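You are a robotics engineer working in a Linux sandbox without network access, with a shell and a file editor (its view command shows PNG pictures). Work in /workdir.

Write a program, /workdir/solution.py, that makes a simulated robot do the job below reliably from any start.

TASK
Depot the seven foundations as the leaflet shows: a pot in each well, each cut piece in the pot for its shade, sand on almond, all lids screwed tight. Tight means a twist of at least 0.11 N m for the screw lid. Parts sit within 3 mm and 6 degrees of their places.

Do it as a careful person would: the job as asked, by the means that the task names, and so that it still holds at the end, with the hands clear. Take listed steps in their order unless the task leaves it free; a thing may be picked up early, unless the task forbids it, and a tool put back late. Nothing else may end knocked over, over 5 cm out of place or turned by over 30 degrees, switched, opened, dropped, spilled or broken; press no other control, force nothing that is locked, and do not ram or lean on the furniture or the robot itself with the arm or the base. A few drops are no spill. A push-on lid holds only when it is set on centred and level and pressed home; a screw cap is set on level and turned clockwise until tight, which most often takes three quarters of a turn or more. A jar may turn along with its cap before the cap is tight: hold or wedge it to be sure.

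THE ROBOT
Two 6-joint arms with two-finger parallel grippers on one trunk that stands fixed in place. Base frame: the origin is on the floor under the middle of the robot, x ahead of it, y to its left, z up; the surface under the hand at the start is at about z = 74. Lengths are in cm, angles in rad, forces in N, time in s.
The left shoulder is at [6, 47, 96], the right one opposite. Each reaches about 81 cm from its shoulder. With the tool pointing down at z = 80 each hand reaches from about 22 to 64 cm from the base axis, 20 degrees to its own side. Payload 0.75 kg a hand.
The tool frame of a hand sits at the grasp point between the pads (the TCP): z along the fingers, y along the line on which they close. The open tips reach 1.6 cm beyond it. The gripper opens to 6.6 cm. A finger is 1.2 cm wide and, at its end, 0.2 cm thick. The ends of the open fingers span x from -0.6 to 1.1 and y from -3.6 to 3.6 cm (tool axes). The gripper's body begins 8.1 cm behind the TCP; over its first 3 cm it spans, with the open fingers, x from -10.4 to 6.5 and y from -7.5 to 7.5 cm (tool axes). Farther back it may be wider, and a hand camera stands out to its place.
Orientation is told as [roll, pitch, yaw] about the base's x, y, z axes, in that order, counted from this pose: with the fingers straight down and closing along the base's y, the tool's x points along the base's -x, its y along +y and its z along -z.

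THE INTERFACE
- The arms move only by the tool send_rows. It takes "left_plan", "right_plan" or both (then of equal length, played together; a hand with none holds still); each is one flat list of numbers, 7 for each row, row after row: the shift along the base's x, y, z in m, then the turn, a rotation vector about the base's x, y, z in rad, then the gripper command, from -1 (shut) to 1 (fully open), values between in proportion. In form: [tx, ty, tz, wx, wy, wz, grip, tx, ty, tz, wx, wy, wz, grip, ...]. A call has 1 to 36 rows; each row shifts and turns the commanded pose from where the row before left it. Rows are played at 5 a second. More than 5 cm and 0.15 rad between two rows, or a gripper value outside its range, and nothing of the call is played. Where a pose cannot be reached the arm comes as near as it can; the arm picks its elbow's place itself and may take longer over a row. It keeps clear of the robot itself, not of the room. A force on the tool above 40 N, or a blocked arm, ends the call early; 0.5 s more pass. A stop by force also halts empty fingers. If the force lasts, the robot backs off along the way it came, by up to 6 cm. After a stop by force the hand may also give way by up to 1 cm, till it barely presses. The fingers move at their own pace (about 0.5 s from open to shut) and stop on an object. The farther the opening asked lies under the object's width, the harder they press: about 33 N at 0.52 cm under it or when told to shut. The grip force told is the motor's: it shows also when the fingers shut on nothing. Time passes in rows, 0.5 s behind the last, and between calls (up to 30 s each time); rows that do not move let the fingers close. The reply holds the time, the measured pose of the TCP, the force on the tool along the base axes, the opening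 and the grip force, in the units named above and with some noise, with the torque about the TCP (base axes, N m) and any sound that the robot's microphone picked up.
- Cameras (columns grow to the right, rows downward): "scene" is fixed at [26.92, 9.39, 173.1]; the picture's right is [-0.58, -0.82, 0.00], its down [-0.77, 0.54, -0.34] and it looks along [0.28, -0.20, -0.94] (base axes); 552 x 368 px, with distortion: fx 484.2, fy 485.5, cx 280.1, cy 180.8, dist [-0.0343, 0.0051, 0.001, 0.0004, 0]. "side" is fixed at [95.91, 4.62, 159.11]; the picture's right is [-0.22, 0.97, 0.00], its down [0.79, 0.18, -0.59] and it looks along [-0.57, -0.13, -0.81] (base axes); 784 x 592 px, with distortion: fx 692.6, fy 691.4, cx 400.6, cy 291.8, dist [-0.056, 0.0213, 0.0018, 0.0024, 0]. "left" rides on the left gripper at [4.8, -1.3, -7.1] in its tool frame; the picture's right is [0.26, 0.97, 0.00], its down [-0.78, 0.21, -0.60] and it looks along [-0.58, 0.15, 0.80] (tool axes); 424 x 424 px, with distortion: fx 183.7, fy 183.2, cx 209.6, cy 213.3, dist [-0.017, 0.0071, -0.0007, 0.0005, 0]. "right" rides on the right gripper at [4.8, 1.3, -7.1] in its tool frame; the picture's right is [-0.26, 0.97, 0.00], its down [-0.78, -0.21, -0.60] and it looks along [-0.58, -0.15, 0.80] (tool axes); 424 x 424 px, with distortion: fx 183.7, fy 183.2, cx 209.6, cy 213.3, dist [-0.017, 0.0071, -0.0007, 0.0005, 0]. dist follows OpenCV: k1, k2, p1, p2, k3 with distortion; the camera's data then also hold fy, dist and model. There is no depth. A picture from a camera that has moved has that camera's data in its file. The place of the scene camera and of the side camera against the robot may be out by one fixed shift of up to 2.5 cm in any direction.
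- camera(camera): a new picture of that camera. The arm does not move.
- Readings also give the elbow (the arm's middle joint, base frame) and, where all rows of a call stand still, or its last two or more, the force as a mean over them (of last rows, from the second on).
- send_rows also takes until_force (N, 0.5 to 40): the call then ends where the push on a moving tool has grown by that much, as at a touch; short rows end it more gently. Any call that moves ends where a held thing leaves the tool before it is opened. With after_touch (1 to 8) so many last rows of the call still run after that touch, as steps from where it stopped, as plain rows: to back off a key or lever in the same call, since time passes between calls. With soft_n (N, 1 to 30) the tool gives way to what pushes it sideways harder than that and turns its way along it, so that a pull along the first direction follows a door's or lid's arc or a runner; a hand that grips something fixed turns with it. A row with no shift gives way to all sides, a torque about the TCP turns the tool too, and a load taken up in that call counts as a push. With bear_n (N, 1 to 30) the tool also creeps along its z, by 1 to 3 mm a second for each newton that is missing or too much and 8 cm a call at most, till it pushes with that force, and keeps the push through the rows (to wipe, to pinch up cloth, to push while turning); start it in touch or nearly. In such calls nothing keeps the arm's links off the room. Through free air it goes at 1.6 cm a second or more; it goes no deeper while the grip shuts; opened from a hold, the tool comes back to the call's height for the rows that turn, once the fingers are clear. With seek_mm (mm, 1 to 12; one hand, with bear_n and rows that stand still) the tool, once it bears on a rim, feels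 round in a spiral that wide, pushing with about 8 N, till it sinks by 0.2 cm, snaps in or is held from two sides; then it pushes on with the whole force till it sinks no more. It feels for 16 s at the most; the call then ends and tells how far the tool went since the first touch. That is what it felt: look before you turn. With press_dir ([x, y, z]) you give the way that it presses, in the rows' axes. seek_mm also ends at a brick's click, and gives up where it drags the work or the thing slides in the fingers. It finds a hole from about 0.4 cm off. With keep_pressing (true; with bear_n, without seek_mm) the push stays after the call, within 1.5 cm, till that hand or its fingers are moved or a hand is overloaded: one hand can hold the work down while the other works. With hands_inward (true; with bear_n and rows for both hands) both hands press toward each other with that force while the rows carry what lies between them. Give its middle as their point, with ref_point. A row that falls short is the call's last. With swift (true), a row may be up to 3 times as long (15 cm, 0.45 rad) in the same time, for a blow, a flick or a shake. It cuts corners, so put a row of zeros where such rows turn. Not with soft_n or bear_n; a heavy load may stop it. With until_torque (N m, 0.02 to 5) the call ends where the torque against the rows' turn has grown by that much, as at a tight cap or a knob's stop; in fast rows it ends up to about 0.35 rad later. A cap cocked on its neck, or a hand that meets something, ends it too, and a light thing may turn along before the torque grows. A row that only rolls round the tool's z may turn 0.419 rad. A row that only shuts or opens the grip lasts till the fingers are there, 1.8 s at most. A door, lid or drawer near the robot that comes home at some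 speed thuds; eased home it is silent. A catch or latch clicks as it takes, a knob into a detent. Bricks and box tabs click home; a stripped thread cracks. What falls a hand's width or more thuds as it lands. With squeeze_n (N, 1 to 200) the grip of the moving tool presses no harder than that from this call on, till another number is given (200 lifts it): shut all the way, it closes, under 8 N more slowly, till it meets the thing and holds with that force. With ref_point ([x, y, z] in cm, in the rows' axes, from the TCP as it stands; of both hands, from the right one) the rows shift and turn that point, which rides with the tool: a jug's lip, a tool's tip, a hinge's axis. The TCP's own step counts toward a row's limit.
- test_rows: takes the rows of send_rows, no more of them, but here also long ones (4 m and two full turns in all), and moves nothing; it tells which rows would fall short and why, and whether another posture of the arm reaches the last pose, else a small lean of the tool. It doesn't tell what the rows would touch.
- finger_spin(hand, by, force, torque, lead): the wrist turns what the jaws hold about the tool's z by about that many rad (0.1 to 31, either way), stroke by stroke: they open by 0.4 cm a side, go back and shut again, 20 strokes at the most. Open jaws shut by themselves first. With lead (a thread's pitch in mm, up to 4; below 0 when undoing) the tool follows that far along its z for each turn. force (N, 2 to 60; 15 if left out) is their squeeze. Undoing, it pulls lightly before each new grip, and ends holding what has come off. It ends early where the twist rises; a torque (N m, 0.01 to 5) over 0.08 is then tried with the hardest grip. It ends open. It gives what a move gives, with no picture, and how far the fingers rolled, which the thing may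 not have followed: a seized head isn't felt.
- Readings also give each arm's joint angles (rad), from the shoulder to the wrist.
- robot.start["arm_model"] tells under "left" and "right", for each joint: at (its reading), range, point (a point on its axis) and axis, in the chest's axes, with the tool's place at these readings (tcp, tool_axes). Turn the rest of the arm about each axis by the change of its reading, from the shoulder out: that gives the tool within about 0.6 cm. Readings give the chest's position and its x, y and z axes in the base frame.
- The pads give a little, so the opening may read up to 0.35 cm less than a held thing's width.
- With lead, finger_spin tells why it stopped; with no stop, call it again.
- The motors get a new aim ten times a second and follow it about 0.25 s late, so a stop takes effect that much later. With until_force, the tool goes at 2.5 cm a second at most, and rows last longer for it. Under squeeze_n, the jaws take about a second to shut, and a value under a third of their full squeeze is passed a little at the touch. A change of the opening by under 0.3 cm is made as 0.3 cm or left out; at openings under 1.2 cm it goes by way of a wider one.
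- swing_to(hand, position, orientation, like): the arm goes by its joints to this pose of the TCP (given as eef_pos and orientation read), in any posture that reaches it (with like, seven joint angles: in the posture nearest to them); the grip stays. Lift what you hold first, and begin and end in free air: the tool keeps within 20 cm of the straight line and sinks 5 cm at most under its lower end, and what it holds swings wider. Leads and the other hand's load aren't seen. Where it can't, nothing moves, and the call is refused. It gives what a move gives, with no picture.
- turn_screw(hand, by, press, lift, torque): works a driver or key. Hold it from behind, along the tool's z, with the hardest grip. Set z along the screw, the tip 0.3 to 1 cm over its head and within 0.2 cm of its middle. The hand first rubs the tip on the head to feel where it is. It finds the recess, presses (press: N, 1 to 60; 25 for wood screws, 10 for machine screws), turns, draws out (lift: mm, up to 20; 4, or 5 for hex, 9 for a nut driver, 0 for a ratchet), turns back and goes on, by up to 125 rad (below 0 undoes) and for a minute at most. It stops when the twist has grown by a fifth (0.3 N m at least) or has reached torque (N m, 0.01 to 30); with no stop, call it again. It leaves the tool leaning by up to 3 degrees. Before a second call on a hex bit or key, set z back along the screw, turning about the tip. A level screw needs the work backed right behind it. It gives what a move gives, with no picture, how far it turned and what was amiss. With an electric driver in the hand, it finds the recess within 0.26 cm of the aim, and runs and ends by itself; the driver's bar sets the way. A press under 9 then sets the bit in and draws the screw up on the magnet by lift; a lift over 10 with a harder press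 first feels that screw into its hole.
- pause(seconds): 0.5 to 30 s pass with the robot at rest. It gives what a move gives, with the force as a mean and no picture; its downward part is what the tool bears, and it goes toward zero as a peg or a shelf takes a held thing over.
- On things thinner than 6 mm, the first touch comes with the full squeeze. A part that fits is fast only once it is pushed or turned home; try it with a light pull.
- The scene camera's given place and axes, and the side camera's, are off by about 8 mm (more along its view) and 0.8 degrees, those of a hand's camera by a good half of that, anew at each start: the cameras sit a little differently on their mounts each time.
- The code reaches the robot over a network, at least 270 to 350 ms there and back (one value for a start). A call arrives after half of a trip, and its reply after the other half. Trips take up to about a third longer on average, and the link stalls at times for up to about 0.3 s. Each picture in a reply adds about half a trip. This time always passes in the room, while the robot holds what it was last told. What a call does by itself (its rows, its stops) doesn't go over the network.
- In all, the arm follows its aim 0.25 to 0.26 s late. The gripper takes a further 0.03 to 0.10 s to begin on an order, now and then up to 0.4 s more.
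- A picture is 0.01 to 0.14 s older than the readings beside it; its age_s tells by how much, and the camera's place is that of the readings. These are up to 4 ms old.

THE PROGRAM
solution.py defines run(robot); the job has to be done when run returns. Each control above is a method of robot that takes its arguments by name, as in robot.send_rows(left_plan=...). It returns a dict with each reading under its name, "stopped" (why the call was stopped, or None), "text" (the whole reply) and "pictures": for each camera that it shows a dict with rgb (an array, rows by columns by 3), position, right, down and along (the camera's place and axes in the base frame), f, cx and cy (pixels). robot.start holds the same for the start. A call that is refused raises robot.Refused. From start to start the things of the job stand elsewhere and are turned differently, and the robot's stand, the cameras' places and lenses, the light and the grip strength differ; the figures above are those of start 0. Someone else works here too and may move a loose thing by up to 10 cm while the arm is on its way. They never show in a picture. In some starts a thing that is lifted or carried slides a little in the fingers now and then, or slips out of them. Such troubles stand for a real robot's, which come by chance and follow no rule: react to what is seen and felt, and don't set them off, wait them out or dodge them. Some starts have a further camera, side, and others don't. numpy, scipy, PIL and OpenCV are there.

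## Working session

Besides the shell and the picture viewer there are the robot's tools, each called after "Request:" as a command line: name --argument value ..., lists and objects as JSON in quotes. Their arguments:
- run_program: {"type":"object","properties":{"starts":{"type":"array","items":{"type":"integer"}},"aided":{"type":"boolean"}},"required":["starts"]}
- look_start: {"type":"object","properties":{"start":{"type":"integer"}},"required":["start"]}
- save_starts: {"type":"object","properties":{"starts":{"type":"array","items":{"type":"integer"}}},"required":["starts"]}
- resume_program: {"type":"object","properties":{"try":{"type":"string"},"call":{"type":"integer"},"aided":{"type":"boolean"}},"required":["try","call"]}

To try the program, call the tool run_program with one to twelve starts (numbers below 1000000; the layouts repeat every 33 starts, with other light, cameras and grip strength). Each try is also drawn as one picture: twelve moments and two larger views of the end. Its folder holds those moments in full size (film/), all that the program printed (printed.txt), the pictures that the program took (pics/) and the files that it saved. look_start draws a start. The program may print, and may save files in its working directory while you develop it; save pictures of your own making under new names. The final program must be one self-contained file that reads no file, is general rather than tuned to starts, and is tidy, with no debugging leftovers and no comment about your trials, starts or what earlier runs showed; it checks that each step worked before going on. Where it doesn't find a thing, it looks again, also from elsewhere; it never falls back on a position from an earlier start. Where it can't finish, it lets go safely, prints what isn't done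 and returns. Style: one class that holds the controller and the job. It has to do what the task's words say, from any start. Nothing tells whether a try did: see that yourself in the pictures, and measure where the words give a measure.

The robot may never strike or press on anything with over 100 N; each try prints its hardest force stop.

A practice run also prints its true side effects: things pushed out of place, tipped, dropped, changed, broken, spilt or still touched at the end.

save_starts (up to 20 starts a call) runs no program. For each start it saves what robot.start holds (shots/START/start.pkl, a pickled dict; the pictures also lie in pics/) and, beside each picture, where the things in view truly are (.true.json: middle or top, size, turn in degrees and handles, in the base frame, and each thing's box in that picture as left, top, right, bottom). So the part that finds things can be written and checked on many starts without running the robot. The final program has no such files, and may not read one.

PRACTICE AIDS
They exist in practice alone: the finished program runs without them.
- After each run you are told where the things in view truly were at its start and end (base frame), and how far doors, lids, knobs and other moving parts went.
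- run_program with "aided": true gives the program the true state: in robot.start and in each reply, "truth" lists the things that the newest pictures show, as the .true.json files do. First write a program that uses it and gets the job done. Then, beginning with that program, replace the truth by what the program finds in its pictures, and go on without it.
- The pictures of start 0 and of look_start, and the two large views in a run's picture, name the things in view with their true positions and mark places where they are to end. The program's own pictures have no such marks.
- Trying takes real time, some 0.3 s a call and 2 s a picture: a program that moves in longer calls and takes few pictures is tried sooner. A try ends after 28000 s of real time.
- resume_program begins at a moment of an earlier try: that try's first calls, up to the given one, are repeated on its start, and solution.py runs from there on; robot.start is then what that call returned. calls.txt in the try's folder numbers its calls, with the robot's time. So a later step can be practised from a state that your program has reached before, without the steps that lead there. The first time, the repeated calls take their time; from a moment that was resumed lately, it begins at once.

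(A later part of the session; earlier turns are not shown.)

View /workdir/runs/049_start308/film.png

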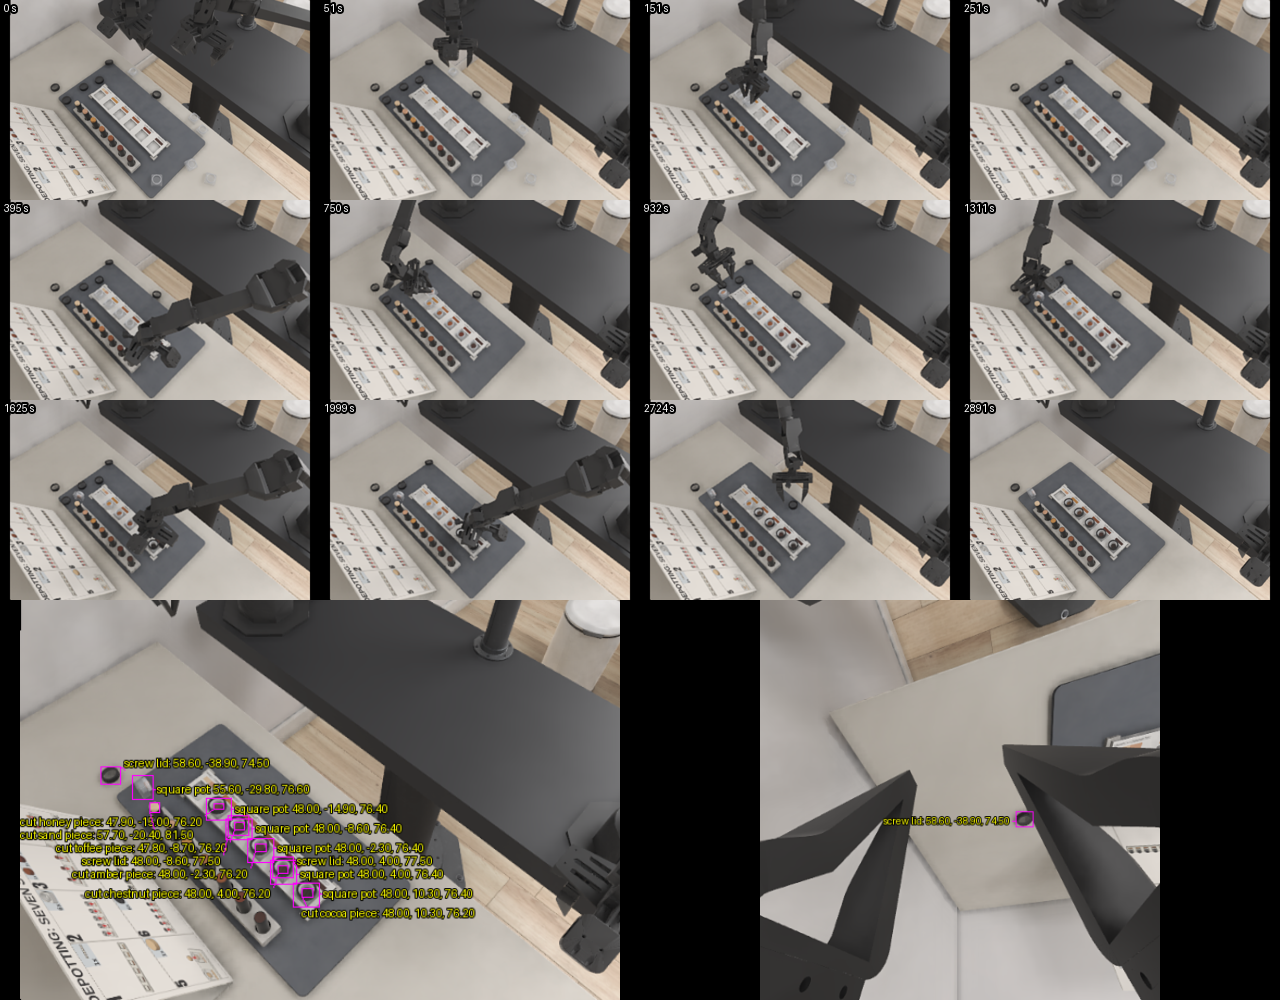

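```bash
cd /workdir && python t142.py 049_start308 zoom 353 361 363 365 367 376 378 384 && sed -n 364,378p runs/049_start308/calls.txt; python t142.py 049_start309 list 36 900 | awk '{printf "%s | ", $0} NR%3==0 {print ""}' | head -45
```

```text
364 753.7 s send_rows
365 754.0 s camera
366 759.0 s send_rows
367 759.4 s camera
368 761.4 s send_rows
369 762.9 s send_rows
370 764.5 s send_rows
371 766.4 s send_rows
372 767.4 s send_rows
373 768.5 s send_rows
374 770.5 s send_rows
375 775.1 s send_rows
376 775.4 s camera
377 777.5 s send_rows
378 777.9 s camera
37 88.4 047_right [37.3 -6.9 80.5] 37 | 43 99.0 054_right [37.  -7.  78.1] 36 | 45 104.5 057_right [ 49.2 -26.1  78.8] 41 | 
53 119.5 067_right [ 49.5 -26.4  79.7] 36 | 55 125.4 070_right [36.1  5.8 81.1] 49 | 61 136.0 077_right [35.9  5.9 78.5] 48 | 
63 141.9 080_right [ 49.1 -20.   79.1] 52 | 71 156.8 089_right [ 49.  -20.2  80.2] 48 | 74 168.8 093_left [36.9 12.1 80.2] 37 | 
78 175.2 098_left [33.4 17.1 90.1] 36 | 80 179.5 100_left [37.2 13.2 89.8] 34 | 82 183.7 103_left [41.4  8.3 89.9] 35 | 
84 188.0 105_left [36.4 12.2 89.9] 38 | 86 196.3 108_left [49.1 13.2 80.4] 36 | 90 203.7 112_left [49.2 13.4 78.3] 36 | 
92 208.7 115_left [36.9 -0.5 78.3] 35 | 98 227.4 122_right [36.8  0.9 80.6] 37 | 102 234.9 127_right [36.8  0.8 78.3] 37 | 
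104 239.4 129_right [ 49.4 -13.9  79. ] 41 | 112 254.3 138_right [ 49.4 -13.8  79.7] 37 | 115 266.9 142_left [43.3 12.9 80.3] 36 | 
120 275.3 147_left [43.3 12.9 78.6] 37 | 122 279.3 149_left [36.8 -0.4 78.3] 35 | 128 297.6 157_right [36.7  0.7 80.5] 37 | 
138 313.9 168_right [36.8  0.8 78.4] 37 | 140 318.5 170_right [49.4 -7.5 78.9] 42 | 148 333.5 179_right [49.7 -7.2 79.7] 38 | 
151 344.8 182_left [61.2 24.3 79.7] 56 | 157 355.3 189_left [61.3 24.5 77.8] 55 | 159 362.8 191_left [48.5 -1.7 80. ] 64 | 
167 377.8 200_left [48.3 -2.1 80.8] 58 | 171 385.4 204_left [44.7  3.  90. ] 36 | 173 390.1 206_left [44.9  3.6 90. ] 34 | 
175 394.8 209_left [45.   2.6 89.9] 36 | 177 399.5 211_left [44.   2.3 89.9] 38 | 179 408.0 213_left [43.6 28.1 79.1] 38 | 
186 420.2 221_left [43.9 27.5 77.9] 38 | 188 427.1 223_left [48.2  4.1 79.5] 47 | 196 442.5 232_left [48.1  4.1 79.8] 40 | 
199 455.8 235_left [56.9  5.7 84.2] 12 | 210 486.9 247_left [47.1  6.1 79.5] 11 | 212 489.4 250_left [47.2  6.2 78.4] 11 | 
227 506.8 265_left [47.3  6.3 81.1] 12 | 229 509.2 267_left [46.3 11.9 81.2] 12 | 231 511.8 269_left [41.9  5.5 80.8] 11 | 
236 535.7 275_right [56.3 -0.3 83.9] 8 | 243 561.5 283_right [46.9 -1.6 79.5] 8 | 245 563.9 285_right [47.  -1.6 78.7] 8 | 
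258 610.9 299_right [44.7 -5.1 90. ] 37 | 260 615.4 301_right [45.2 -3.2 89.7] 36 | 262 620.3 303_right [46.  -3.5 90. ] 37 | 
264 624.9 305_right [46.  -4.4 89.8] 38 | 266 637.1 308_right [44.  -5.8 79. ] 10 | 270 648.4 312_right [ 41.8 -10.2  90. ] 37 | 
272 652.6 314_right [45.3 -5.7 89.7] 35 | 274 657.1 316_right [47.2 -4.7 90. ] 37 | 276 661.6 318_right [46.  -6.8 89.7] 38 | 
278 670.9 321_right [45.7 -6.2 78.6] 12 | 281 685.7 324_right [44.1 -4.4 79.3] 10 | 287 707.9 331_right [45.2 -6.2 78.9] 12 | 
291 718.2 335_right [42.1 -8.8 89.8] 37 | 293 722.5 337_right [45.4 -3.9 89.7] 36 | 295 726.8 339_right [46.3 -3.9 89.9] 37 | 
297 731.3 341_right [46.  -5.2 89.8] 37 | 300 747.2 345_right [44.2 -3.2 79.3] 10 | 305 757.5 350_right [44.  -2.9 78.9] 10 | 
307 760.7 352_right [44.1 -2.4 79.1] 10 | 312 771.6 357_right [44.3 -2.5 78.7] 13 | 316 782.8 361_right [43.  -6.6 89.7] 37 | 
318 787.2 364_right [45.  -3.2 89.9] 36 | 320 791.9 366_right [45.8 -3.3 89.8] 37 | 322 796.6 368_right [45.8 -4.4 89.9] 37 | 
324 821.4 370_right [47.2 -1.8 79.8] 49 | 326 840.3 373_right [47.4 -1.9 79.8] 49 | 333 879.3 380_right [42.9 -6.3 89.7] 37 | 
335 883.8 382_right [45.1 -3.1 89.8] 36 | 337 890.7 385_right [45.9 -4.3 89.9] 37 | 339 902.8 387_right [56.6 -5.9 83.9] 8 | 
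346 927.8 394_right [46.5 -7.4 79.3] 8 | 348 930.1 396_right [46.7 -7.2 78.8] 8 | 356 940.3 405_right [46.9 -7.3 81.2] 8 | 
358 942.7 407_right [52.2 -6.3 81.3] 8 | 360 946.3 409_right [41.5 -8.5 80.8] 8 | 363 957.7 412_right [49.3 -6.6 79.4] 43 | 
377 984.2 426_right [47.  -7.3 81.3] 8 | 379 986.7 428_right [52.2 -6.3 81.2] 8 | 381 990.3 431_right [41.6 -8.3 80.9] 8 | 
384 1001.5 434_right [48.9 -6.8 79.3] 43 | 396 1025.7 446_right [46.8 -7.3 81.1] 8 | 398 1028.4 448_right [41.6 -6.3 81.3] 8 | 
400 1031.1 450_right [ 45.7 -12.8  81.3] 8 | 402 1034.7 452_right [ 56.2 -10.4  83.8] 10 | 413 1053.5 464_right [ 46.8 -13.6  80. ] 11 | 
415 1056.2 466_right [ 46.8 -13.7  78.5] 11 | 427 1070.7 478_right [ 46.8 -13.5  81.1] 11 | 429 1073.2 480_right [ 42.2 -10.4  81.1] 12 | 
431 1075.7 482_right [ 42.2 -16.4  81.1] 12 | 433 1079.5 484_right [ 56.3 -15.5  83.8] 10 | 438 1093.9 489_right [ 47.9 -18.7  79.7] 11 | 
440 1096.3 491_right [ 47.9 -18.5  78.8] 11 | 447 1105.5 499_right [ 47.9 -18.4  81.3] 11 | 449 1107.9 501_right [ 46.7 -13.3  81.3] 11 | 
451 1111.6 503_right [ 49.2 -23.8  81.4] 11 | 454 1125.9 506_right [ 56.4 -20.7  83.8] 11 | 460 1141.9 512_right [ 48.8 -27.1  79.4] 11 | 
462 1144.3 514_right [ 48.8 -27.1  78.5] 11 | 473 1157.1 526_right [ 48.5 -27.   80.6] 11 | 475 1159.5 528_right [ 44.  -24.   80.9] 11 | 
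477 1163.1 530_right [ 51.6 -31.6  80.2] 11 | 480 1177.0 533_right [ 56.6 -25.   84.2] 10 | 487 1199.0 540_right [ 48.7 -27.1  79.4] 13 | 
489 1201.5 542_right [ 48.9 -27.1  78.6] 13 | 496 1210.5 549_right [ 49.  -27.   80.9] 13 | 498 1213.0 551_right [ 44.4 -23.8  81. ] 13 | 
500 1216.8 553_right [ 52.1 -31.7  80.9] 13 | 503 1231.7 557_right [44.8 -2.3 79.1] 10 | 508 1244.7 562_right [44.9 -2.5 78.3] 16 | 
511 1271.7 565_right [47.3 -1.8 79.8] 49 | 515 1303.8 570_right [43.7 -6.1 90.2] 38 | 517 1308.6 572_right [45.1 -3.3 89.6] 35 | 
519 1315.5 574_right [46.  -4.5 89.7] 38 | 523 1335.7 578_left [44.5 -0.2 78.7] 14 | 527 1347.3 582_left [42.3  3.6 89.6] 35 | 
529 1351.9 584_left [44.1  3.  89.9] 34 | 531 1358.8 586_left [43.1  1.7 89.9] 38 | 533 1369.2 589_left [44.6  0.8 78.6] 14 | 
539 1383.7 595_left [44.5  0.9 78.1] 13 | 543 1394.9 599_left [42.1  3.9 89.9] 36 | 545 1399.4 601_left [44.   2.9 89.9] 34 | 
547 1406.3 603_left [43.2  1.7 89.9] 38 | 549 1416.8 605_left [45.4  1.1 78.4] 17 | 553 1428.1 609_left [42.6  3.8 90.1] 36 | 
555 1432.6 611_left [44.3  3.  89.8] 34 | 557 1439.4 613_left [43.1  1.8 90. ] 38 | 559 1466.4 616_left [46.9 -0.1 79.7] 53 | 
```

View /workdir/v/a.png

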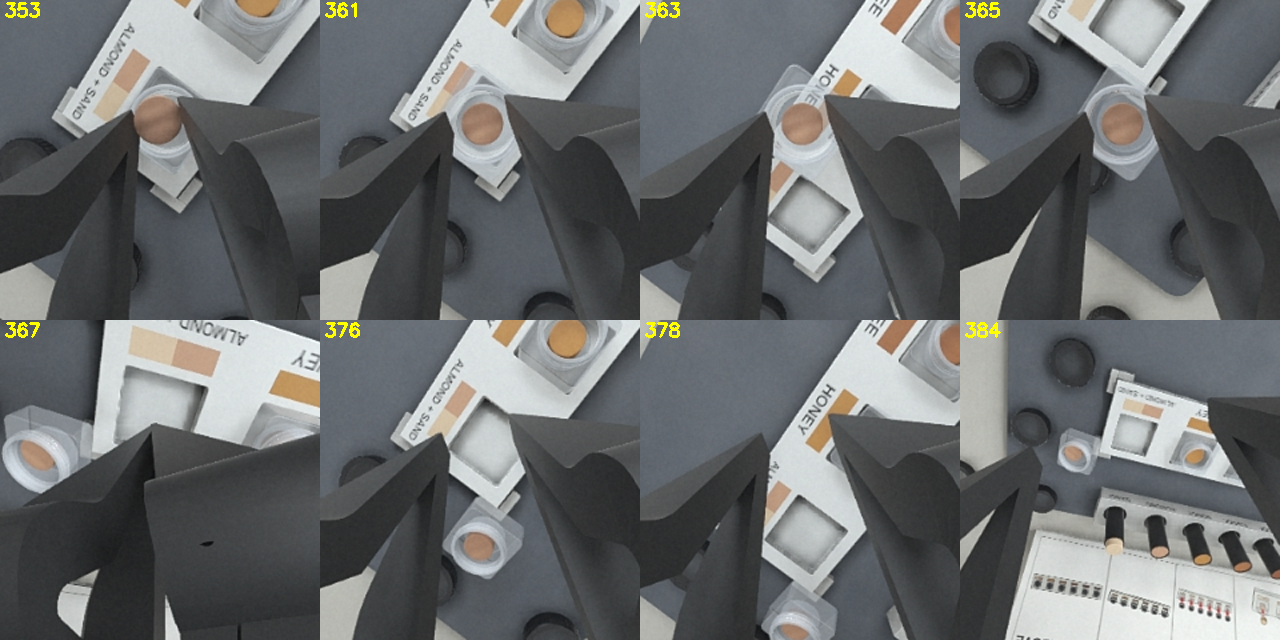

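```bash
cd /workdir; ls; md5sum solution.py; wc -l solution.py src/*; cat t142.py
```

```text
all_truth.pkl
aslant.pkl
ba.pkl
ba2.pkl
cache.py
cam.py
chk.py
dv.py
e10.py
e11.py
e12.py
e13.py
e14.py
e15.py
e16.py
e17.py
e18.py
e19.py
e2.py
e20.py
e21.py
e22.py
e23.py
e24.py
e25.py
e26.py
e27.py
e28.py
e29.py
e3.py
e4.py
e5.py
e6.py
e7.py
e8.py
e9.py
ed.py
edge.py
exbase.py
final.py
final.sh
fix.py
kin.py
lay.pkl
lg.sh
lids.pkl
lidsights.pkl
mk.sh
mock.py
mont.py
mount.pkl
mounts.pkl
o0.txt
o1.txt
p1.py
p2.py
p3.py
pics
plot.py
pots.pkl
rows.pkl
runs
shots
solution.py
src
src_bak1
src_bak10
src_bak11
src_bak2
src_bak3
src_bak4
src_bak5
src_bak6
src_bak7
src_bak8
src_bak9
start0
summ.py
t1.py
t10.py
t100.py
t101.py
t102.py
t103.py
t104.py
t105.py
t106.py
t107.py
t108.py
t109.py
t11.py
t110.py
t111.py
t112.py
t113.py
t114.py
t115.py
t116.py
t117.py
t118.py
t119.py
t12.py
t120.py
t121.py
t122.py
t123.py
t124.py
t125.py
t126.py
t127.py
t128.py
t129.py
t13.py
t130.py
t131.py
t132.py
t133.py
t134.py
t135.py
t136.py
t137.py
t138.py
t139.py
t14.py
t140.py
t141.py
t142.py
t15.py
t16.py
t17.py
t18.py
t19.py
t2.py
t20.py
t21.py
t22.py
t23.py
t24.py
t25.py
t26.py
t27.py
t28.py
t29.py
t3.py
t30.py
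t31.py
t32.py
t33.py
t34.py
t35.py
t36.py
t37.py
t38.py
t39.py
t4.py
t40.py
t41.py
t42.py
t43.py
t44.py
t45.py
t46.py
t47.py
t48.py
t49.py
t5.py
t50.py
t51.py
t52.py
t53.py
t54.py
t55.py
t56.py
t57.py
t58.py
t59.py
t6.py
t60.py
t61.py
t62.py
t63.py
t64.py
t65.py
t66.py
t67.py
t68.py
t69.py
t7.py
t70.py
t71.py
t72.py
t73.py
t74.py
t75.py
t76.py
t77.py
t78.py
t8.py
t80.py
t81.py
t82.py
t83.py
t84.py
t85.py
t86.py
t87.py
t88.py
t89.py
t9.py
t90.py
t91.py
t92.py
t93.py
t94.py
t95.py
t96.py
t97.py
t98.py
t99.py
tl.py
tr.py
tt.py
up.py
v
1191e96ecf1654c942286c3f919b92a1  solution.py
  1841 solution.py
   421 src/a_geo.py
   341 src/b_obj.py
   376 src/c_ctl.py
   753 src/d_job.py
    54 src/z_rec.py
  3786 total
import json,glob,sys,numpy as np,cv2
run=sys.argv[1]; d=glob.glob(f'runs/{run}')[0]
fs=sorted(glob.glob(d+'/pics/*.json'),key=lambda f:int(f.split('/')[-1].split('_')[0])); fs=[f for f in fs if not f.split('/')[-1].startswith('000')]
calls=[l.split() for l in open(d+'/calls.txt')]; cams=[c for c in calls if c[-1]=='camera']
assert len(fs)==len(cams),(len(fs),len(cams))
if len(sys.argv)==2 or sys.argv[2]=='list':
    a,b=(int(sys.argv[3]),int(sys.argv[4])) if len(sys.argv)>3 else (0,9999)
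    for i,(f,c) in enumerate(zip(fs,cams)):
        if a<=int(c[0])<=b:
            j=json.load(open(f)); p=np.array(j['position']); al=np.array(j['along']); q=p+al*10
            print(c[0],c[1],f.split('/')[-1][:-5],q.round(1),round(np.degrees(np.arccos(-al[2]))))
else:
    want=[int(x) for x in sys.argv[3:]]; ims=[]
    for f,c in zip(fs,cams):
        if int(c[0]) in want:
            im=cv2.imread(f[:-4]+'png'); im=cv2.resize(im[90:330,90:330],(320,320),interpolation=cv2.INTER_CUBIC) if sys.argv[2]=='zoom' else cv2.resize(im,(320,320),interpolation=cv2.INTER_AREA)
            cv2.putText(im,c[0],(4,16),0,.6,(0,255,255),2); ims.append(im)
    while len(ims)%4: ims.append(ims[0]*0)
    cv2.imwrite('v/a.png',np.vstack([np.hstack(ims[i:i+4]) for i in range(0,len(ims),4)]))
```

```bash
cd /workdir; cat src/d_job.py
```

```text
    # ------------------------------------------------------------ finding things

    def of_kind(self, kind):
        return [thing for thing in self.things if thing.kind is kind]

    def missing(self, kind):
        return len(self.of_kind(kind)) < kind.count

    def discover(self, views, kind, near=None):
        """Add what the views show of a kind and is not yet known.  A lost pot may have fallen right into a well."""
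        for well in self.wells:
            if kind is POT and near is not None and self.missing(POT) and self.holds_pot(views, well):
                self.things.append(well.pot)
        known = [STICK_HULL + (STICK_X, y, 0) for y in STICK_Y] + [hull_of(thing.kind, thing.pose) for thing in self.things]
        for fit in detect([hide(view, known, 1) for view in views], kind, near):
            gaps = [norm(thing.pose[:2, 3] - fit.pose[:2, 3]) - 0.35 * (thing.kind.width + kind.width)
                    for thing in self.things]
            if self.missing(kind) and min(gaps) > 0:
                self.things.append(make_thing(kind, fit.pose))
                print("found", kind.name, fit.pose[:3, 3].round(1), round(np.degrees(tilt_of(fit.pose))), round(fit.score, 2))  #DBG

    def vantages(self, arm, point):
        """Poses from which the hand camera sees the table about a point."""
        facing = self.bearing(arm, point)
        for ahead, yaw in ((-6, 0), (0, 0.9), (6, 0), (0, -0.9)):
            spot = point + turn(facing * Z) @ (ahead * X)
            tool = self.within_reach(arm, pose((*spot[:2], 91), pointing(facing + yaw, 0)))
            if self.reaches(arm, tool, REACH + 1) and self.room(carry(tool, hand_points(OPEN))) > 1.5:
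                yield tool

    def tour(self, arm, targets):
        self.take_turn(arm)
        views = []
        for target in targets:
            self.travel(arm, target, width=OPEN)
            views.append(self.look(arm))
            self.note("tour", views[-1])  #DBG
        return views

    def search(self, kind, near=None):
        """Look for missing things of a kind: about the given place, then over the whole table."""
        tours = [] if near is None else [(self.active, near)]
        for arm in sorted(self.arms, key=lambda arm: arm is not self.active):
            side = 1 if arm is self.left else -1
            tours += [(arm, np.array([x, side * y, MAT_Z])) for x, y in ((-14, 8), (-8, 30), (14, 32), (2, 11))]
        for arm, point in tours:
            views = self.tour(arm, self.vantages(arm, point)) if self.missing(kind) else []
            if views:
                print("search", kind.name, arm.name, point)  #DBG
                self.discover(views, kind, point)
            if views and point is not near and self.missing(kind):
                self.discover(views, kind)

    def prepare(self):
        """Find the fixture, calibrate both arms and find the pots and the lids."""
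        tours = [self.calibrate(arm) for arm in self.arms] if self.find_fixture() else [[]]
        if not all(tours):
            return False
        for view in sum(tours, []): self.note("survey", view)  #DBG
        for kind in (POT, LID):
            self.discover(sum(tours, []), kind)
        for kind in (POT, LID):
            self.search(kind)
        return True

    # ------------------------------------------------------------ planning

    @staticmethod
    def bearing(arm, point):
        return np.arctan2(point[1] - arm.base[1, 3], point[0] - arm.base[0, 3])

    def stretch(self, arm, tool):
        return norm(wrist_of(forward(self.joints(arm, tool))))

    def comfort(self, arm, tool, opening, ignore, reach=REACH):
        """How well the hand fits into this pose, or None if it does not."""
        if any((np.abs(twist_between(tool, failed)) < (1, 1, 1, 0.3, 0.3, 0.3)).all() for failed in self.failed_grips):
            return None
        if not (self.reaches(arm, tool, reach - 0.4) and self.reaches(arm, shifted(tool, 3.5 * Z))):
            return None
        hand = carry(tool, hand_points(opening))
        room, headroom = self.room(hand, ignore), self.headroom(hand)
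        if room < 0.25 or headroom < 0.03:
            return None
        spin, strain = self.joints(arm, tool)[5], max(self.stretch(arm, tool) - STEADY_REACH, 0)
        return min(room, 1.2) + 3 * min(headroom, 0.4) - abs(np.sin(spin)) - 0.3 * abs(spin) - 0.6 * strain

    def stance(self, arm, kind, frame, lean, opening, ignore, reach=REACH):
        """The best yaw of the hand about a thing in this pose, or None."""
        options = [(self.comfort(arm, frame @ grip_pose(kind, yaw, lean), opening, ignore, reach), yaw)
                   for yaw in kind.turns]
        return max((option for option in options if option[0] is not None), default=(None, None))[1]

    def plan(self, arm, thing, start, goal, leans, reach, ignore):
        """The easiest way for the arm to take the thing from the start to the goal, or None.

        Its effort grows with the lean's place in the list and with the arm's stretch at the start.
        """
        kind, plans = thing.kind, []
        for rank, lean in enumerate(leans):
            give = self.stance(arm, kind, goal, lean, kind.width + 0.8, [thing, *ignore], reach)
            take = None if give is None else self.stance(arm, kind, start, lean, kind.width + 1.4, [thing])
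            if take is not None:
                strain = max(self.stretch(arm, start @ grip_pose(kind, take, lean)) - FIRM_REACH + 0.5, 0)
                effort = rank + 2 * strain
                plans.append(Record(arm=arm, thing=thing, lean=lean, yaw=take, skew=np.eye(4), relay=False, effort=effort,
                                    cost=effort + self.stretch(arm, goal @ grip_pose(kind, give, lean)) / 3,
                                    goal=goal @ pose(rotation=turn((give - take) * Z))))
                if not strain:
                    break
        return min(plans, key=lambda plan: plan.cost, default=None)

    def best_plan(self, thing, start, goal, fine=False, ignore=()):
        """The easier plan of the two arms.  Fine work is done with the camera overhead and the arm well bent."""
        leans, reach = (OVERHEAD, STEADY_REACH if thing.kind is LID else REACH) if fine else (UPRIGHT, REACH)
        plans = [self.plan(arm, thing, start, goal, leans, reach, ignore) for arm in self.arms]
        return min(filter(None, plans), key=lambda plan: plan.cost, default=None)

    def free_spots(self, thing):
        """Free places on the mat in front of the palette, those best reached by both arms first."""
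        spots = [np.array([x, y, MAT_Z]) for x in (-12.3, -10.5, -8.7) for y in np.arange(-24, 24.1, 1.5)]
        spots = [spot for spot in spots if self.room(spot[None] + 0.5 * Z, [thing]) > 4.2]
        return sorted(spots, key=lambda spot: max(norm(spot - arm.base[:3, 3]) for arm in self.arms))

    def relay_plan(self, thing, goal, fine, ignore):
        """A plan to set the thing down where it can be taken on to the goal.  Its cost is the larger of the two.

        A pot that cannot be gripped squarely is gripped askew; the closing fingers turn it.
        """
        plans = []
        for skew in (pose(rotation=turn(angle * Z)) for angle in ((0, 0.35, -0.35) if thing.kind is POT else (0,))):
            for spot in self.free_spots(thing)[:24:3]:
                first = self.best_plan(thing, thing.pose @ skew, pose(spot, turn(np.pi / 4 * Z)))
                second = first and self.best_plan(thing, first.goal, goal, fine, ignore)
                if second:
                    costs = first.cost, second.cost
                    plans.append((sum(costs), altered(first, cost=max(costs), skew=skew, relay=True)))
            if plans:
                return min(plans, key=lambda option: option[0])[1]
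        return None

    def choose(self, thing, goal, ignore):
        """The direct plan, unless it is much easier to set the thing down on the way and grip it anew."""
        fine = thing.kind is not POT
        plan = self.best_plan(thing, thing.pose, goal, fine, ignore)
        aslant = fine and tilt_of(thing.pose) > 0.06
        if plan is None or aslant or plan.effort > 8.5:
            relay = self.relay_plan(thing, goal, fine, ignore)
            if relay and (plan is None or aslant or relay.cost < plan.cost - 2.5):
                print("relay", relay.goal[:3, 3], plan and np.degrees(plan.lean), relay.skew[1, 0])  #DBG
                return relay
        return plan

    def fetch(self, kind, goal, side, ignore=()):
        """Take up a loose thing in a grip that suits the goal.

        Of those that gave least trouble it is one that lies on the palette, or else the farthest to the given side.
        """
        if not any(thing.loose for thing in self.of_kind(kind)):
            self.search(kind)
        loose = sorted((thing for thing in self.of_kind(kind) if thing.loose),
                       key=lambda thing: (thing.failures, not over_palette(thing.pose[:3, 3]), -side * thing.pose[1, 3]))
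        for thing in loose:
            for _ in range(4):
                plan = self.choose(thing, goal, ignore)
                if plan is None:
                    break
                if self.pick(plan):
                    if not plan.relay:
                        return plan
                    self.put_down(plan.arm, plan.goal)
        self.failed_grips = []
        raise self.Lost(loose[0] if loose else None)

    # ------------------------------------------------------------ taking and letting go

    def sight(self, arm, thing):
        """Measure a thing that lies right before the hand.  Returns whether it is there.

        A piece on its stick serves as a landmark instead.
        """
        kind, view = thing.kind, self.look(arm)
        if on_stick(thing):
            fit = refine(view, kind, thing.pose, spread(0.25, 1e-3), 0.4, self.tool(arm)[:3, 3])
        else:
            fit = max((measure([view], kind, thing.pose[:3, 3], span) for span in (0.8, 0.24)), key=lambda fit: fit.score)
        print("   sight", round(fit.score, 2), fit.pose[:3, 3] - thing.pose[:3, 3], view.fit.matched)  #DBG
        self.note("sight", view, kind, fit.pose)  #DBG
        if fit.score < kind.clear:
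            return False
        if on_stick(thing):
            self.correct(arm, fit, slack=LANDMARK_SLACK)
        else:
            change = yaw_of(thing.pose) - yaw_of(fit.pose)
            change = np.round(change / (np.pi / 2)) * np.pi / 2 if kind is POT else change
            thing.pose = fit.pose @ pose(rotation=turn(change * Z))
        return True

    def close(self, arm, kind):
        """Shut the fingers gently while the arm stays as it is.  Returns whether they hold such a thing."""
        self.play(arm, [arm.q], then=0, hold=1, free=False, squeeze_n=kind.squeeze)
        for _ in range(3):
            if arm.reply[arm.name + "_grip_force"] < 0.5 * kind.squeeze:
                self.play(arm, [], hold=2, free=False)
        return -0.3 < arm.width - kind.width < 0.12

    def pick(self, plan):
        """Grip the thing and lift it.  Returns False if the grip fails or, seen from near by, does not suit."""
        arm, thing, kind = plan.arm, plan.thing, plan.thing.kind
        print("pick", kind.name, arm.name, round(np.degrees(plan.lean)), thing.pose[:3, 3].round(1), "call", self.robot.n)  #DBG
        grip, tilt = plan.skew @ grip_pose(kind, plan.yaw, plan.lean), tilt_of(thing.pose)
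        self.take_turn(arm)
        self.travel(arm, shifted(thing.pose @ grip, (kind.height + 1.3) * Z), width=kind.width + 2.9)
        seen, tool = self.sight(arm, thing), thing.pose @ grip
        if not seen:
            self.failed_grips.append(tool)
            raise self.Lost(thing)
        if tilt_of(thing.pose) > tilt + 0.1 or self.comfort(arm, tool, kind.width + 1.4, [thing], REACH + 0.4) is None:
            print("   replan")  #DBG
            return False
        descent = self.line(arm, [shifted(tool, (kind.height - kind.grip_height + 0.6) * Z), tool], 1.5)
        self.play(arm, [arm.q] * 3 + descent, width=kind.width + 1.4, hold=2)
        arrived = norm(twist_between(self.tool(arm), tool)[:3]) < 0.7
        if arrived:
            self.settle(arm, tool, 0.1, 0.1, 0.02)
        if not (arrived and self.close(arm, kind)):
            print("   NO GRIP", arrived, arm.width, twist_between(self.tool(arm), tool)[:3])  #DBG
            self.failed_grips.append(tool)
            self.back_off(arm, kind.width)
            return False
        print("   grip", arm.width, arm.reply[arm.name + "_grip_force"], twist_between(self.tool(arm), tool)[:3], round(self.stretch(arm, tool), 1))  #DBG
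        arm.held, arm.hold = thing, inv(self.tool(arm)) @ thing.pose @ plan.skew
        arm.hold[1, 3] -= middle_of(kind, arm.hold)[1]
        arm.grasp = arm.hold
        self.move(arm, shifted(self.tool(arm), 2.0 * Z), hold=2)
        if kind is POT:
            self.check_hold(arm)
        return True

    def check_hold(self, arm, view=None):
        """Measure how the held thing sits in the fingers."""
        view, kind = view or self.look(arm), arm.held.kind
        grasp = self.tool(arm) @ arm.grasp
        doubt = spread(0.15, 0.03) if kind is POT else spread((0.15, 0.15, 0.005), 0.002)
        fit = refine(view, kind, grasp, doubt, 0.4)
        print("   hold", round(fit.score, 2), fit.twist[:3])  #DBG
        self.note("hold", view, kind, fit.pose, grasp)  #DBG
        if fit.score > kind.clear:
            arm.hold = inv(self.tool(arm)) @ fit.pose

    def held_pose(self, arm):
        return self.tool(arm) @ arm.hold

    def bring(self, arm, goal, height):
        """Carry the held thing to the given height above the goal."""
        self.travel(arm, shifted(goal, height * Z) @ inv(arm.hold))

    def let_go(self, arm, rest=None, rise=3.0):
        thing, arm.held = arm.held, None
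        thing.pose = self.held_pose(arm)
        self.play(arm, [arm.q if rest is None else rest], width=thing.kind.width + 0.7, free=False, lead=False)
        if arm.width < thing.kind.width + 0.3:
            self.play(arm, [], free=False)
        print("   let go", twist_between(thing.pose, self.held_pose(arm)), arm.width, arm.reply[arm.name + "_grip_force"])  #DBG
        self.note("open", self.hand_view(arm), thing.kind, self.held_pose(arm))  #DBG
        self.move(arm, shifted(self.tool(arm), rise * Z), hold=2)

    def put_down(self, arm, goal):
        thing = arm.held
        self.bring(arm, goal, 1.5)
        self.check_hold(arm)
        self.move(arm, shifted(goal, -0.1 * Z) @ inv(arm.hold), step=0.7, hold=1, free=False)
        self.let_go(arm)
        thing.pose = resting(thing.kind, thing.pose[:3, 3], yaw_of(thing.pose))

    def set_aside(self, arm):
        """Put the held thing down on the nearest free place of the mat that this grip can reach, or else right here."""
        thing = arm.held
        self.move(arm, self.within_reach(arm, shifted(self.tool(arm), 2.0 * Z)), hold=2)
< truncated lines 281-464 >
...7, hold=2)
        n = self.robot.n  #DBG
        rest = self.ease(arm, (tool @ arm.hold)[:3, 3], 0.05, (-0.15, 0.15), 30)
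        self.note("drop", self.hand_view(arm), kind, self.held_pose(arm), goal)  #DBG
        print("   at", twist_between(goal, self.held_pose(arm)), "tries", self.robot.n - n - 1, "call", self.robot.n)  #DBG
        self.let_go(arm, rest)
        self.note_filled(arm, piece, well)

    def fill_pot(self, well):
        if well.pieces:
            self.centre(well)
        for kind in well.due[len(well.pieces):]:
            self.drop_piece(kind, well)
            self.centre(well)
        return True

    # ------------------------------------------------------------ lids

    def aim_lid(self, arm, well):
        """Measure the held lid and, by the piece under it, the pot.  Returns where to let the lid's foot go."""
        view = self.hand_view(arm)
        self.check_hold(arm, view)
        fit = find_under(view, self.held_pose(arm), well.pieces[-1])
        shift = fit.twist[:3] * (1, 1, 0)
        if fit.share > 0.62 and fit.matched > 17 and norm((well.pot.pose - well.pose)[:3, 3] + shift) < 0.33:
            for thing in (well.pot, *well.pieces):
                thing.pose = shifted(thing.pose, shift)
        return well.pot.pose[:3, 3] + (POT_HEIGHT - 0.14) * Z

    def feel_rim(self, arm, top):
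        """Rest the held lid off-centre on the rim to learn how low it hangs.  Returns whether that is as expected."""
        tool = shifted(top, 0.5 * self.tool(arm)[:3, 1]) @ inv(arm.hold)
        self.move(arm, shifted(tool, 0.6 * Z), step=0.7, hold=2)
        for depth in (0.3, 0.5, 0.7):
            self.move(arm, shifted(tool, -depth * Z), step=0.3, hold=2, free=False)
            height = self.held_pose(arm)[2, 3] - top[2, 3]
            if height > 0.2 - depth:
                break
        print("   feel", depth, round(height, 3), arm.reply[arm.name + "_ft_force"])  #DBG
        self.note("feel", self.hand_view(arm), LID, self.held_pose(arm), top)  #DBG
        if abs(height) < 0.45:
            arm.grasp = arm.hold = inv(self.tool(arm)) @ shifted(self.held_pose(arm), -(height + GIVE) * Z)
        self.move(arm, shifted(self.tool(arm), 0.7 * Z), step=0.7, hold=2)
        return abs(height) < 0.45

    def hover(self, arm, well, top):
        """Centre the held lid and bring its skirt just over the neck.  Returns the joints at rest there, or None.

        A lid that gets stuck there may have caught the thread, so it is only eased back and not lifted again.
        """
        self.check_hold(arm)
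        if not self.feel_rim(arm, top):
            return None
        for height in (0.8, 0.35):
            goal = self.aim_lid(arm, well)
            self.move(arm, pose(goal + height * Z, top[:3, :3]) @ inv(arm.hold), step=0.7, hold=2)
        n = self.robot.n  #DBG
        rest = self.ease(arm, goal, 0.06, (-0.4, 0.06), 150, partial(self.aim_lid, arm, well), guided=0.06)
        print("   hover", twist_between(top, self.held_pose(arm)), "tries", self.robot.n - n, "call", self.robot.n)  #DBG
        if rest is None and norm(self.held_pose(arm)[:3, 3] - goal) < 0.8:
            rest = self.ease(arm, goal, 0.06, (-0.4, 0.5), 30)
            print("   STUCK", rest is None, twist_between(top, self.held_pose(arm)), "call", self.robot.n)  #DBG
            return arm.q if rest is None else rest
        return rest

    def check_lid(self, arm, lid, well):
        """Look at a lid that has come down on a pot.  If it has shifted the piece, take it off again."""
        view, seat = self.look(arm), shifted(well.pose, (POT_HEIGHT - LID_START) * Z)
        fit = find_lid(view, seat)
        print("   rest", round(fit.score, 2), twist_between(seat, fit.pose)[:5], self.offsets(well))  #DBG
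        if fit.score < LID.clear:
            raise self.Lost(lid)
        well.lid, lid.loose, lid.pose = lid, False, pose((*fit.pose[:2, 3], seat[2, 3]))
        well.set_ons += 1
        under = find_under(view, lid.pose, well.pieces[-1])
        centred = under.matched > 8 and norm((under.pose - lid.pose)[:2, 3]) < 0.21
        if not centred: print("REDO", (under.pose - lid.pose)[:2, 3], under.matched)  #DBG
        if not centred and well.set_ons <= 3 and self.take_off(well):
            self.centre(well)

    def place_lid(self, well):
        """Let a lid settle on the thread by itself."""
        rim = shifted(well.pose, POT_HEIGHT * Z)
        plan = self.fetch(LID, shifted(rim, -LID_START * Z), 1, [well.pot, *well.pieces])
        arm, lid = plan.arm, plan.thing
        top = pose((*well.pot.pose[:2, 3], rim[2, 3]), plan.goal[:3, :3])
        self.bring(arm, top, 1.6)
        rest = self.hover(arm, well, top)
        if rest is None:
            lid.failures += 1
            self.set_aside(arm)
            self.centre(well)
        else:
            self.note("hover", self.hand_view(arm), LID, self.held_pose(arm), top)  #DBG
            self.let_go(arm, rest, 2.0)
            self.check_lid(arm, lid, well)

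    def stroke_plan(self, well):
        """The arm, lean and half angle of the longest easy turning stroke on this well's lid."""
        options, ignore = [], [well.lid, well.pot, *well.pieces]
        for arm, lean in itertools.product(self.arms, np.radians(np.arange(0, 43, 3))):
            facing = self.bearing(arm, well.pose[:3, 3])
            for half in np.arange(0.3, 1.85, 0.15):
                ends = [well.lid.pose @ grip_pose(LID, facing + side * half, lean) for side in (1, -1)]
                if any(self.comfort(arm, end, LID.width + 1.2, ignore, FIRM_REACH) is None for end in ends):
                    break
                options.append(Record(arm=arm, thing=well.lid, lean=lean, half=half, facing=facing))
        return max(options, key=lambda option: np.log(option.half) - 3 * option.lean, default=None)

    @staticmethod
    def lid_grip(plan, yaw, height=0.0):
        return shifted(plan.thing.pose, height * Z) @ grip_pose(LID, plan.facing + yaw, plan.lean)

    def grip_lid(self, plan, well, yaw):
        """From just above it, close the fingers on a lid that sits on its pot."""
        arm, lid = plan.arm, well.lid
        fit = find_lid(self.look(arm), lid.pose)
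        print("      lid", round(fit.score, 2), twist_between(lid.pose, fit.pose)[:5], self.offsets(well))  #DBG
        if fit.score < LID.clear - 0.2:
            well.lid, well.turned = None, 0.0
            raise self.Lost(lid)
        if fit.score > LID.clear:
            lid.pose[:2, 3] = well.pose[:2, 3] + np.clip(fit.pose[:2, 3] - well.pose[:2, 3], -0.07, 0.07)
        self.move(arm, self.lid_grip(plan, yaw), hold=2)
        self.settle(arm, self.lid_grip(plan, yaw), 0.06, 0.12, 0.02)
        if not self.close(arm, LID):
            raise self.Lost(None)
        arm.hold = inv(self.tool(arm)) @ lid.pose
        arm.hold[1, 3] -= middle_of(LID, arm.hold)[1]
        arm.grasp = arm.hold

    @staticmethod
    def twist(arm):
        """The torque about the vertical, as the last joint feels it."""
        axis = forward(arm.q)[:3, 2]
        return abs(np.dot(arm.reply[arm.name + "_moment"], axis) / axis[2])

    def pull_off(self, arm, lid):
        """Twist a lid back against its thread's start, which wedges the pot, and pull.  Returns whether it came off."""
        for count in range(10):
            target = nudge(lid.pose, np.r_[0.12 * count * Z, (0.2 + 0.04 * count) * Z])
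            self.play(arm, [self.joints(arm, target @ inv(arm.hold))], hold=1, free=False)
            rise = self.held_pose(arm)[2, 3] - lid.pose[2, 3]
            print("      pull", count, round(rise, 2), round(self.twist(arm), 2), arm.reply[arm.name + "_ft_force"])  #DBG
            if count and self.twist(arm) < TIGHT:
                return True
            if rise > 0.45:
                break
        self.move(arm, shifted(self.tool(arm), -(rise + 0.2) * Z), step=0.5, hold=1, free=False)
        return False

    def take_off(self, well):
        """Undo a lid that has only been set on, and put it aside.  Returns whether it came off."""
        plan = self.stroke_plan(well)
        if not plan:
            return False
        arm, lid = plan.arm, well.lid
        self.take_turn(arm)
        self.travel(arm, self.lid_grip(plan, -0.3, 1.6), width=LID.width + 1.2)
        self.grip_lid(plan, well, -0.3)
        self.move(arm, shifted(self.tool(arm), -0.2 * Z), hold=1, free=False)
        if not any(self.pull_off(arm, lid) for _ in range(3)):
            self.release(arm, well)
            self.move(arm, shifted(self.tool(arm), 2.0 * Z), hold=2)
            return False
        arm.held, lid.loose, well.lid, well.turned = lid, True, None, 0.0
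        self.set_aside(arm)
        return True

    def is_tight(self, arm, well):
        """Whether the twist is twice that asked for, also when read again, or has been well over it for three steps."""
        twists = [self.twist(arm)]
        while len(twists) < 3 and np.mean(twists) > 2 * TIGHT:
            self.play(arm, [], free=False)
            twists.append(self.twist(arm))
        well.twists.append(np.mean(twists))
        if len(twists) > 1: print("      again", np.array(twists))  #DBG
        return well.twists[-1] > 2 * TIGHT or min(well.twists[-3:]) > 1.5 * TIGHT

    def stroke(self, arm, well, angle):
        """Press the gripped lid down and turn it clockwise by the angle, in small steps near the thread's end.

        Returns the angle turned, which is less if the lid has become tight.
        """
        lid, turned = well.lid, 0.0
        while turned < angle - 0.05 and not well.tight:
            step = min(angle - turned, np.clip(FREE_TURN - well.turned, 0.15, 0.9))
            overlap = min(LID_START + LID_PITCH * (well.turned + step) / (2 * np.pi), LID_END)
            lid.pose[2, 3] = well.pose[2, 3] + POT_HEIGHT - overlap
            axis = np.r_[well.pose[:2, 3], lid.pose[2, 3] - 0.3]
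            yaws = -np.linspace(turned, turned + step, int(step / 0.12) + 3)[1:]
            self.play(arm, [self.joints(arm, pose(axis, turn(yaw * Z)) @ inv(arm.hold)) for yaw in yaws],
                      hold=1, free=False, until_torque=0.3)
            turned, well.turned = turned + step, well.turned + step
            error = self.held_pose(arm)[:3, 3] - axis - 0.3 * Z
            print(f"      {well.turned:.2f}:{self.twist(arm):.2f}", error, np.round(arm.reply[arm.name + "_ft_force"]), arm.width)  #DBG
            if arm.reply["stopped"] or norm(error) > 0.5 or arm.width < LID.width - 0.4:
                well.tight = "torque" in (arm.reply["stopped"] or "") and well.turned > FREE_TURN
                break
            well.tight = self.is_tight(arm, well)
        return turned

    def release(self, arm, well):
        """Let the pot stand free in its well before the fingers open, so that it does not jump."""
        goal = np.r_[well.pose[:2, 3], min(self.held_pose(arm)[2, 3], well.lid.pose[2, 3])]
        n = self.robot.n  #DBG
        rest = self.ease(arm, goal, 0.06, (-0.1, 0.1), 20)
        print("      release", self.robot.n - n, self.held_pose(arm)[:3, 3] - goal)  #DBG
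        self.play(arm, [arm.q if rest is None else rest], width=LID.width + 1.2, hold=1, free=False, lead=False)

    def tighten(self, well):
        """Turn the lid, stroke by stroke, until the twist is well over that asked for."""
        plan = self.stroke_plan(well)
        if not plan:
            return False
        arm = plan.arm
        print("   strokes", arm.name, round(np.degrees(plan.lean)), round(plan.half, 2), "call", self.robot.n)  #DBG
        self.take_turn(arm)
        self.travel(arm, self.lid_grip(plan, plan.half, 1.6), width=LID.width + 1.2)
        while True:
            self.grip_lid(plan, well, plan.half)
            yaw = plan.half - self.stroke(arm, well, 2 * plan.half)
            self.release(arm, well)
            if well.tight or well.turned > 2 * FREE_TURN:
                break
            yaws = np.linspace(yaw, plan.half, int((plan.half - yaw) / 0.14) + 2)
            self.play(arm, [self.joints(arm, self.lid_grip(plan, yaw, 0.3)) for yaw in yaws], hold=2)
        self.move(arm, shifted(self.tool(arm), 2.0 * Z), hold=2)
        self.travel(arm, self.lid_grip(plan, 0, 2.2))
        fit = find_lid(self.look(arm), well.lid.pose)
        gap = fit.pose[2, 3] - (well.pose[2, 3] + POT_HEIGHT - LID_END)
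        print("   screwed", round(fit.score, 2), round(gap, 2), well.tight, self.offsets(well), "call", self.robot.n)  #DBG
        if not well.tight:
            well.lid.failures += 1
            self.take_off(well)
        well.tight = well.tight and gap < 0.2
        return well.tight

    def close_pot(self, well):
        if len(well.pieces) < len(well.due):
            self.fill_pot(well)
        if not well.lid:
            self.place_lid(well)
        return bool(well.lid) and self.tighten(well)

    # ------------------------------------------------------------ the job

    def attempt(self, step, *arguments):
        """Do one step of the job, several times over if need be.  Returns whether it worked."""
        self.failed_grips = []
        for _ in range(6):
            try:
                trouble, self.trouble = self.trouble, None
                if trouble:
                    self.recover(*trouble.args)
                if step(*arguments):
                    return True
            except self.Lost as lost:
                self.trouble = lost
        return False

    def at_each(self, step, wells):
        """Do a step at each of the wells, coming back once to those where it failed.  Returns those where it worked."""
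        failed = [well for well in wells if not self.attempt(step, well)]
        failed = [well.shade for well in failed if not self.attempt(step, well)]
        return [well for well in wells if well.shade not in failed]

    def clear_hands(self):
        for arm in sorted(self.arms, key=lambda arm: arm is not self.active):
            self.park(arm)
        return True

    @staticmethod
    def undone(well):
        """What remains to be done at a well."""
        steps = [("pot", well.pot), *((kind.name, k < len(well.pieces)) for k, kind in enumerate(well.due)),
                 ("lid", well.lid), ("tightening", well.tight)]
        return [name for name, done in steps if not done]

    def work(self):
        if self.attempt(self.prepare):
            self.checkpoint("ready")  #DBG
            potted = self.at_each(self.place_pot, self.wells[::-1])
            self.checkpoint("pots")  #DBG
            filled = self.at_each(self.fill_pot, potted[::-1])
            self.checkpoint("pieces")  #DBG
            self.at_each(self.close_pot, filled)
            self.attempt(self.clear_hands)
        remains = [f"{well.shade} well: {', '.join(self.undone(well))}" for well in self.wells if self.undone(well)]
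        print("Not done - " + "; ".join(remains) if remains else "All pieces are in their pots and all lids are tight.")
```

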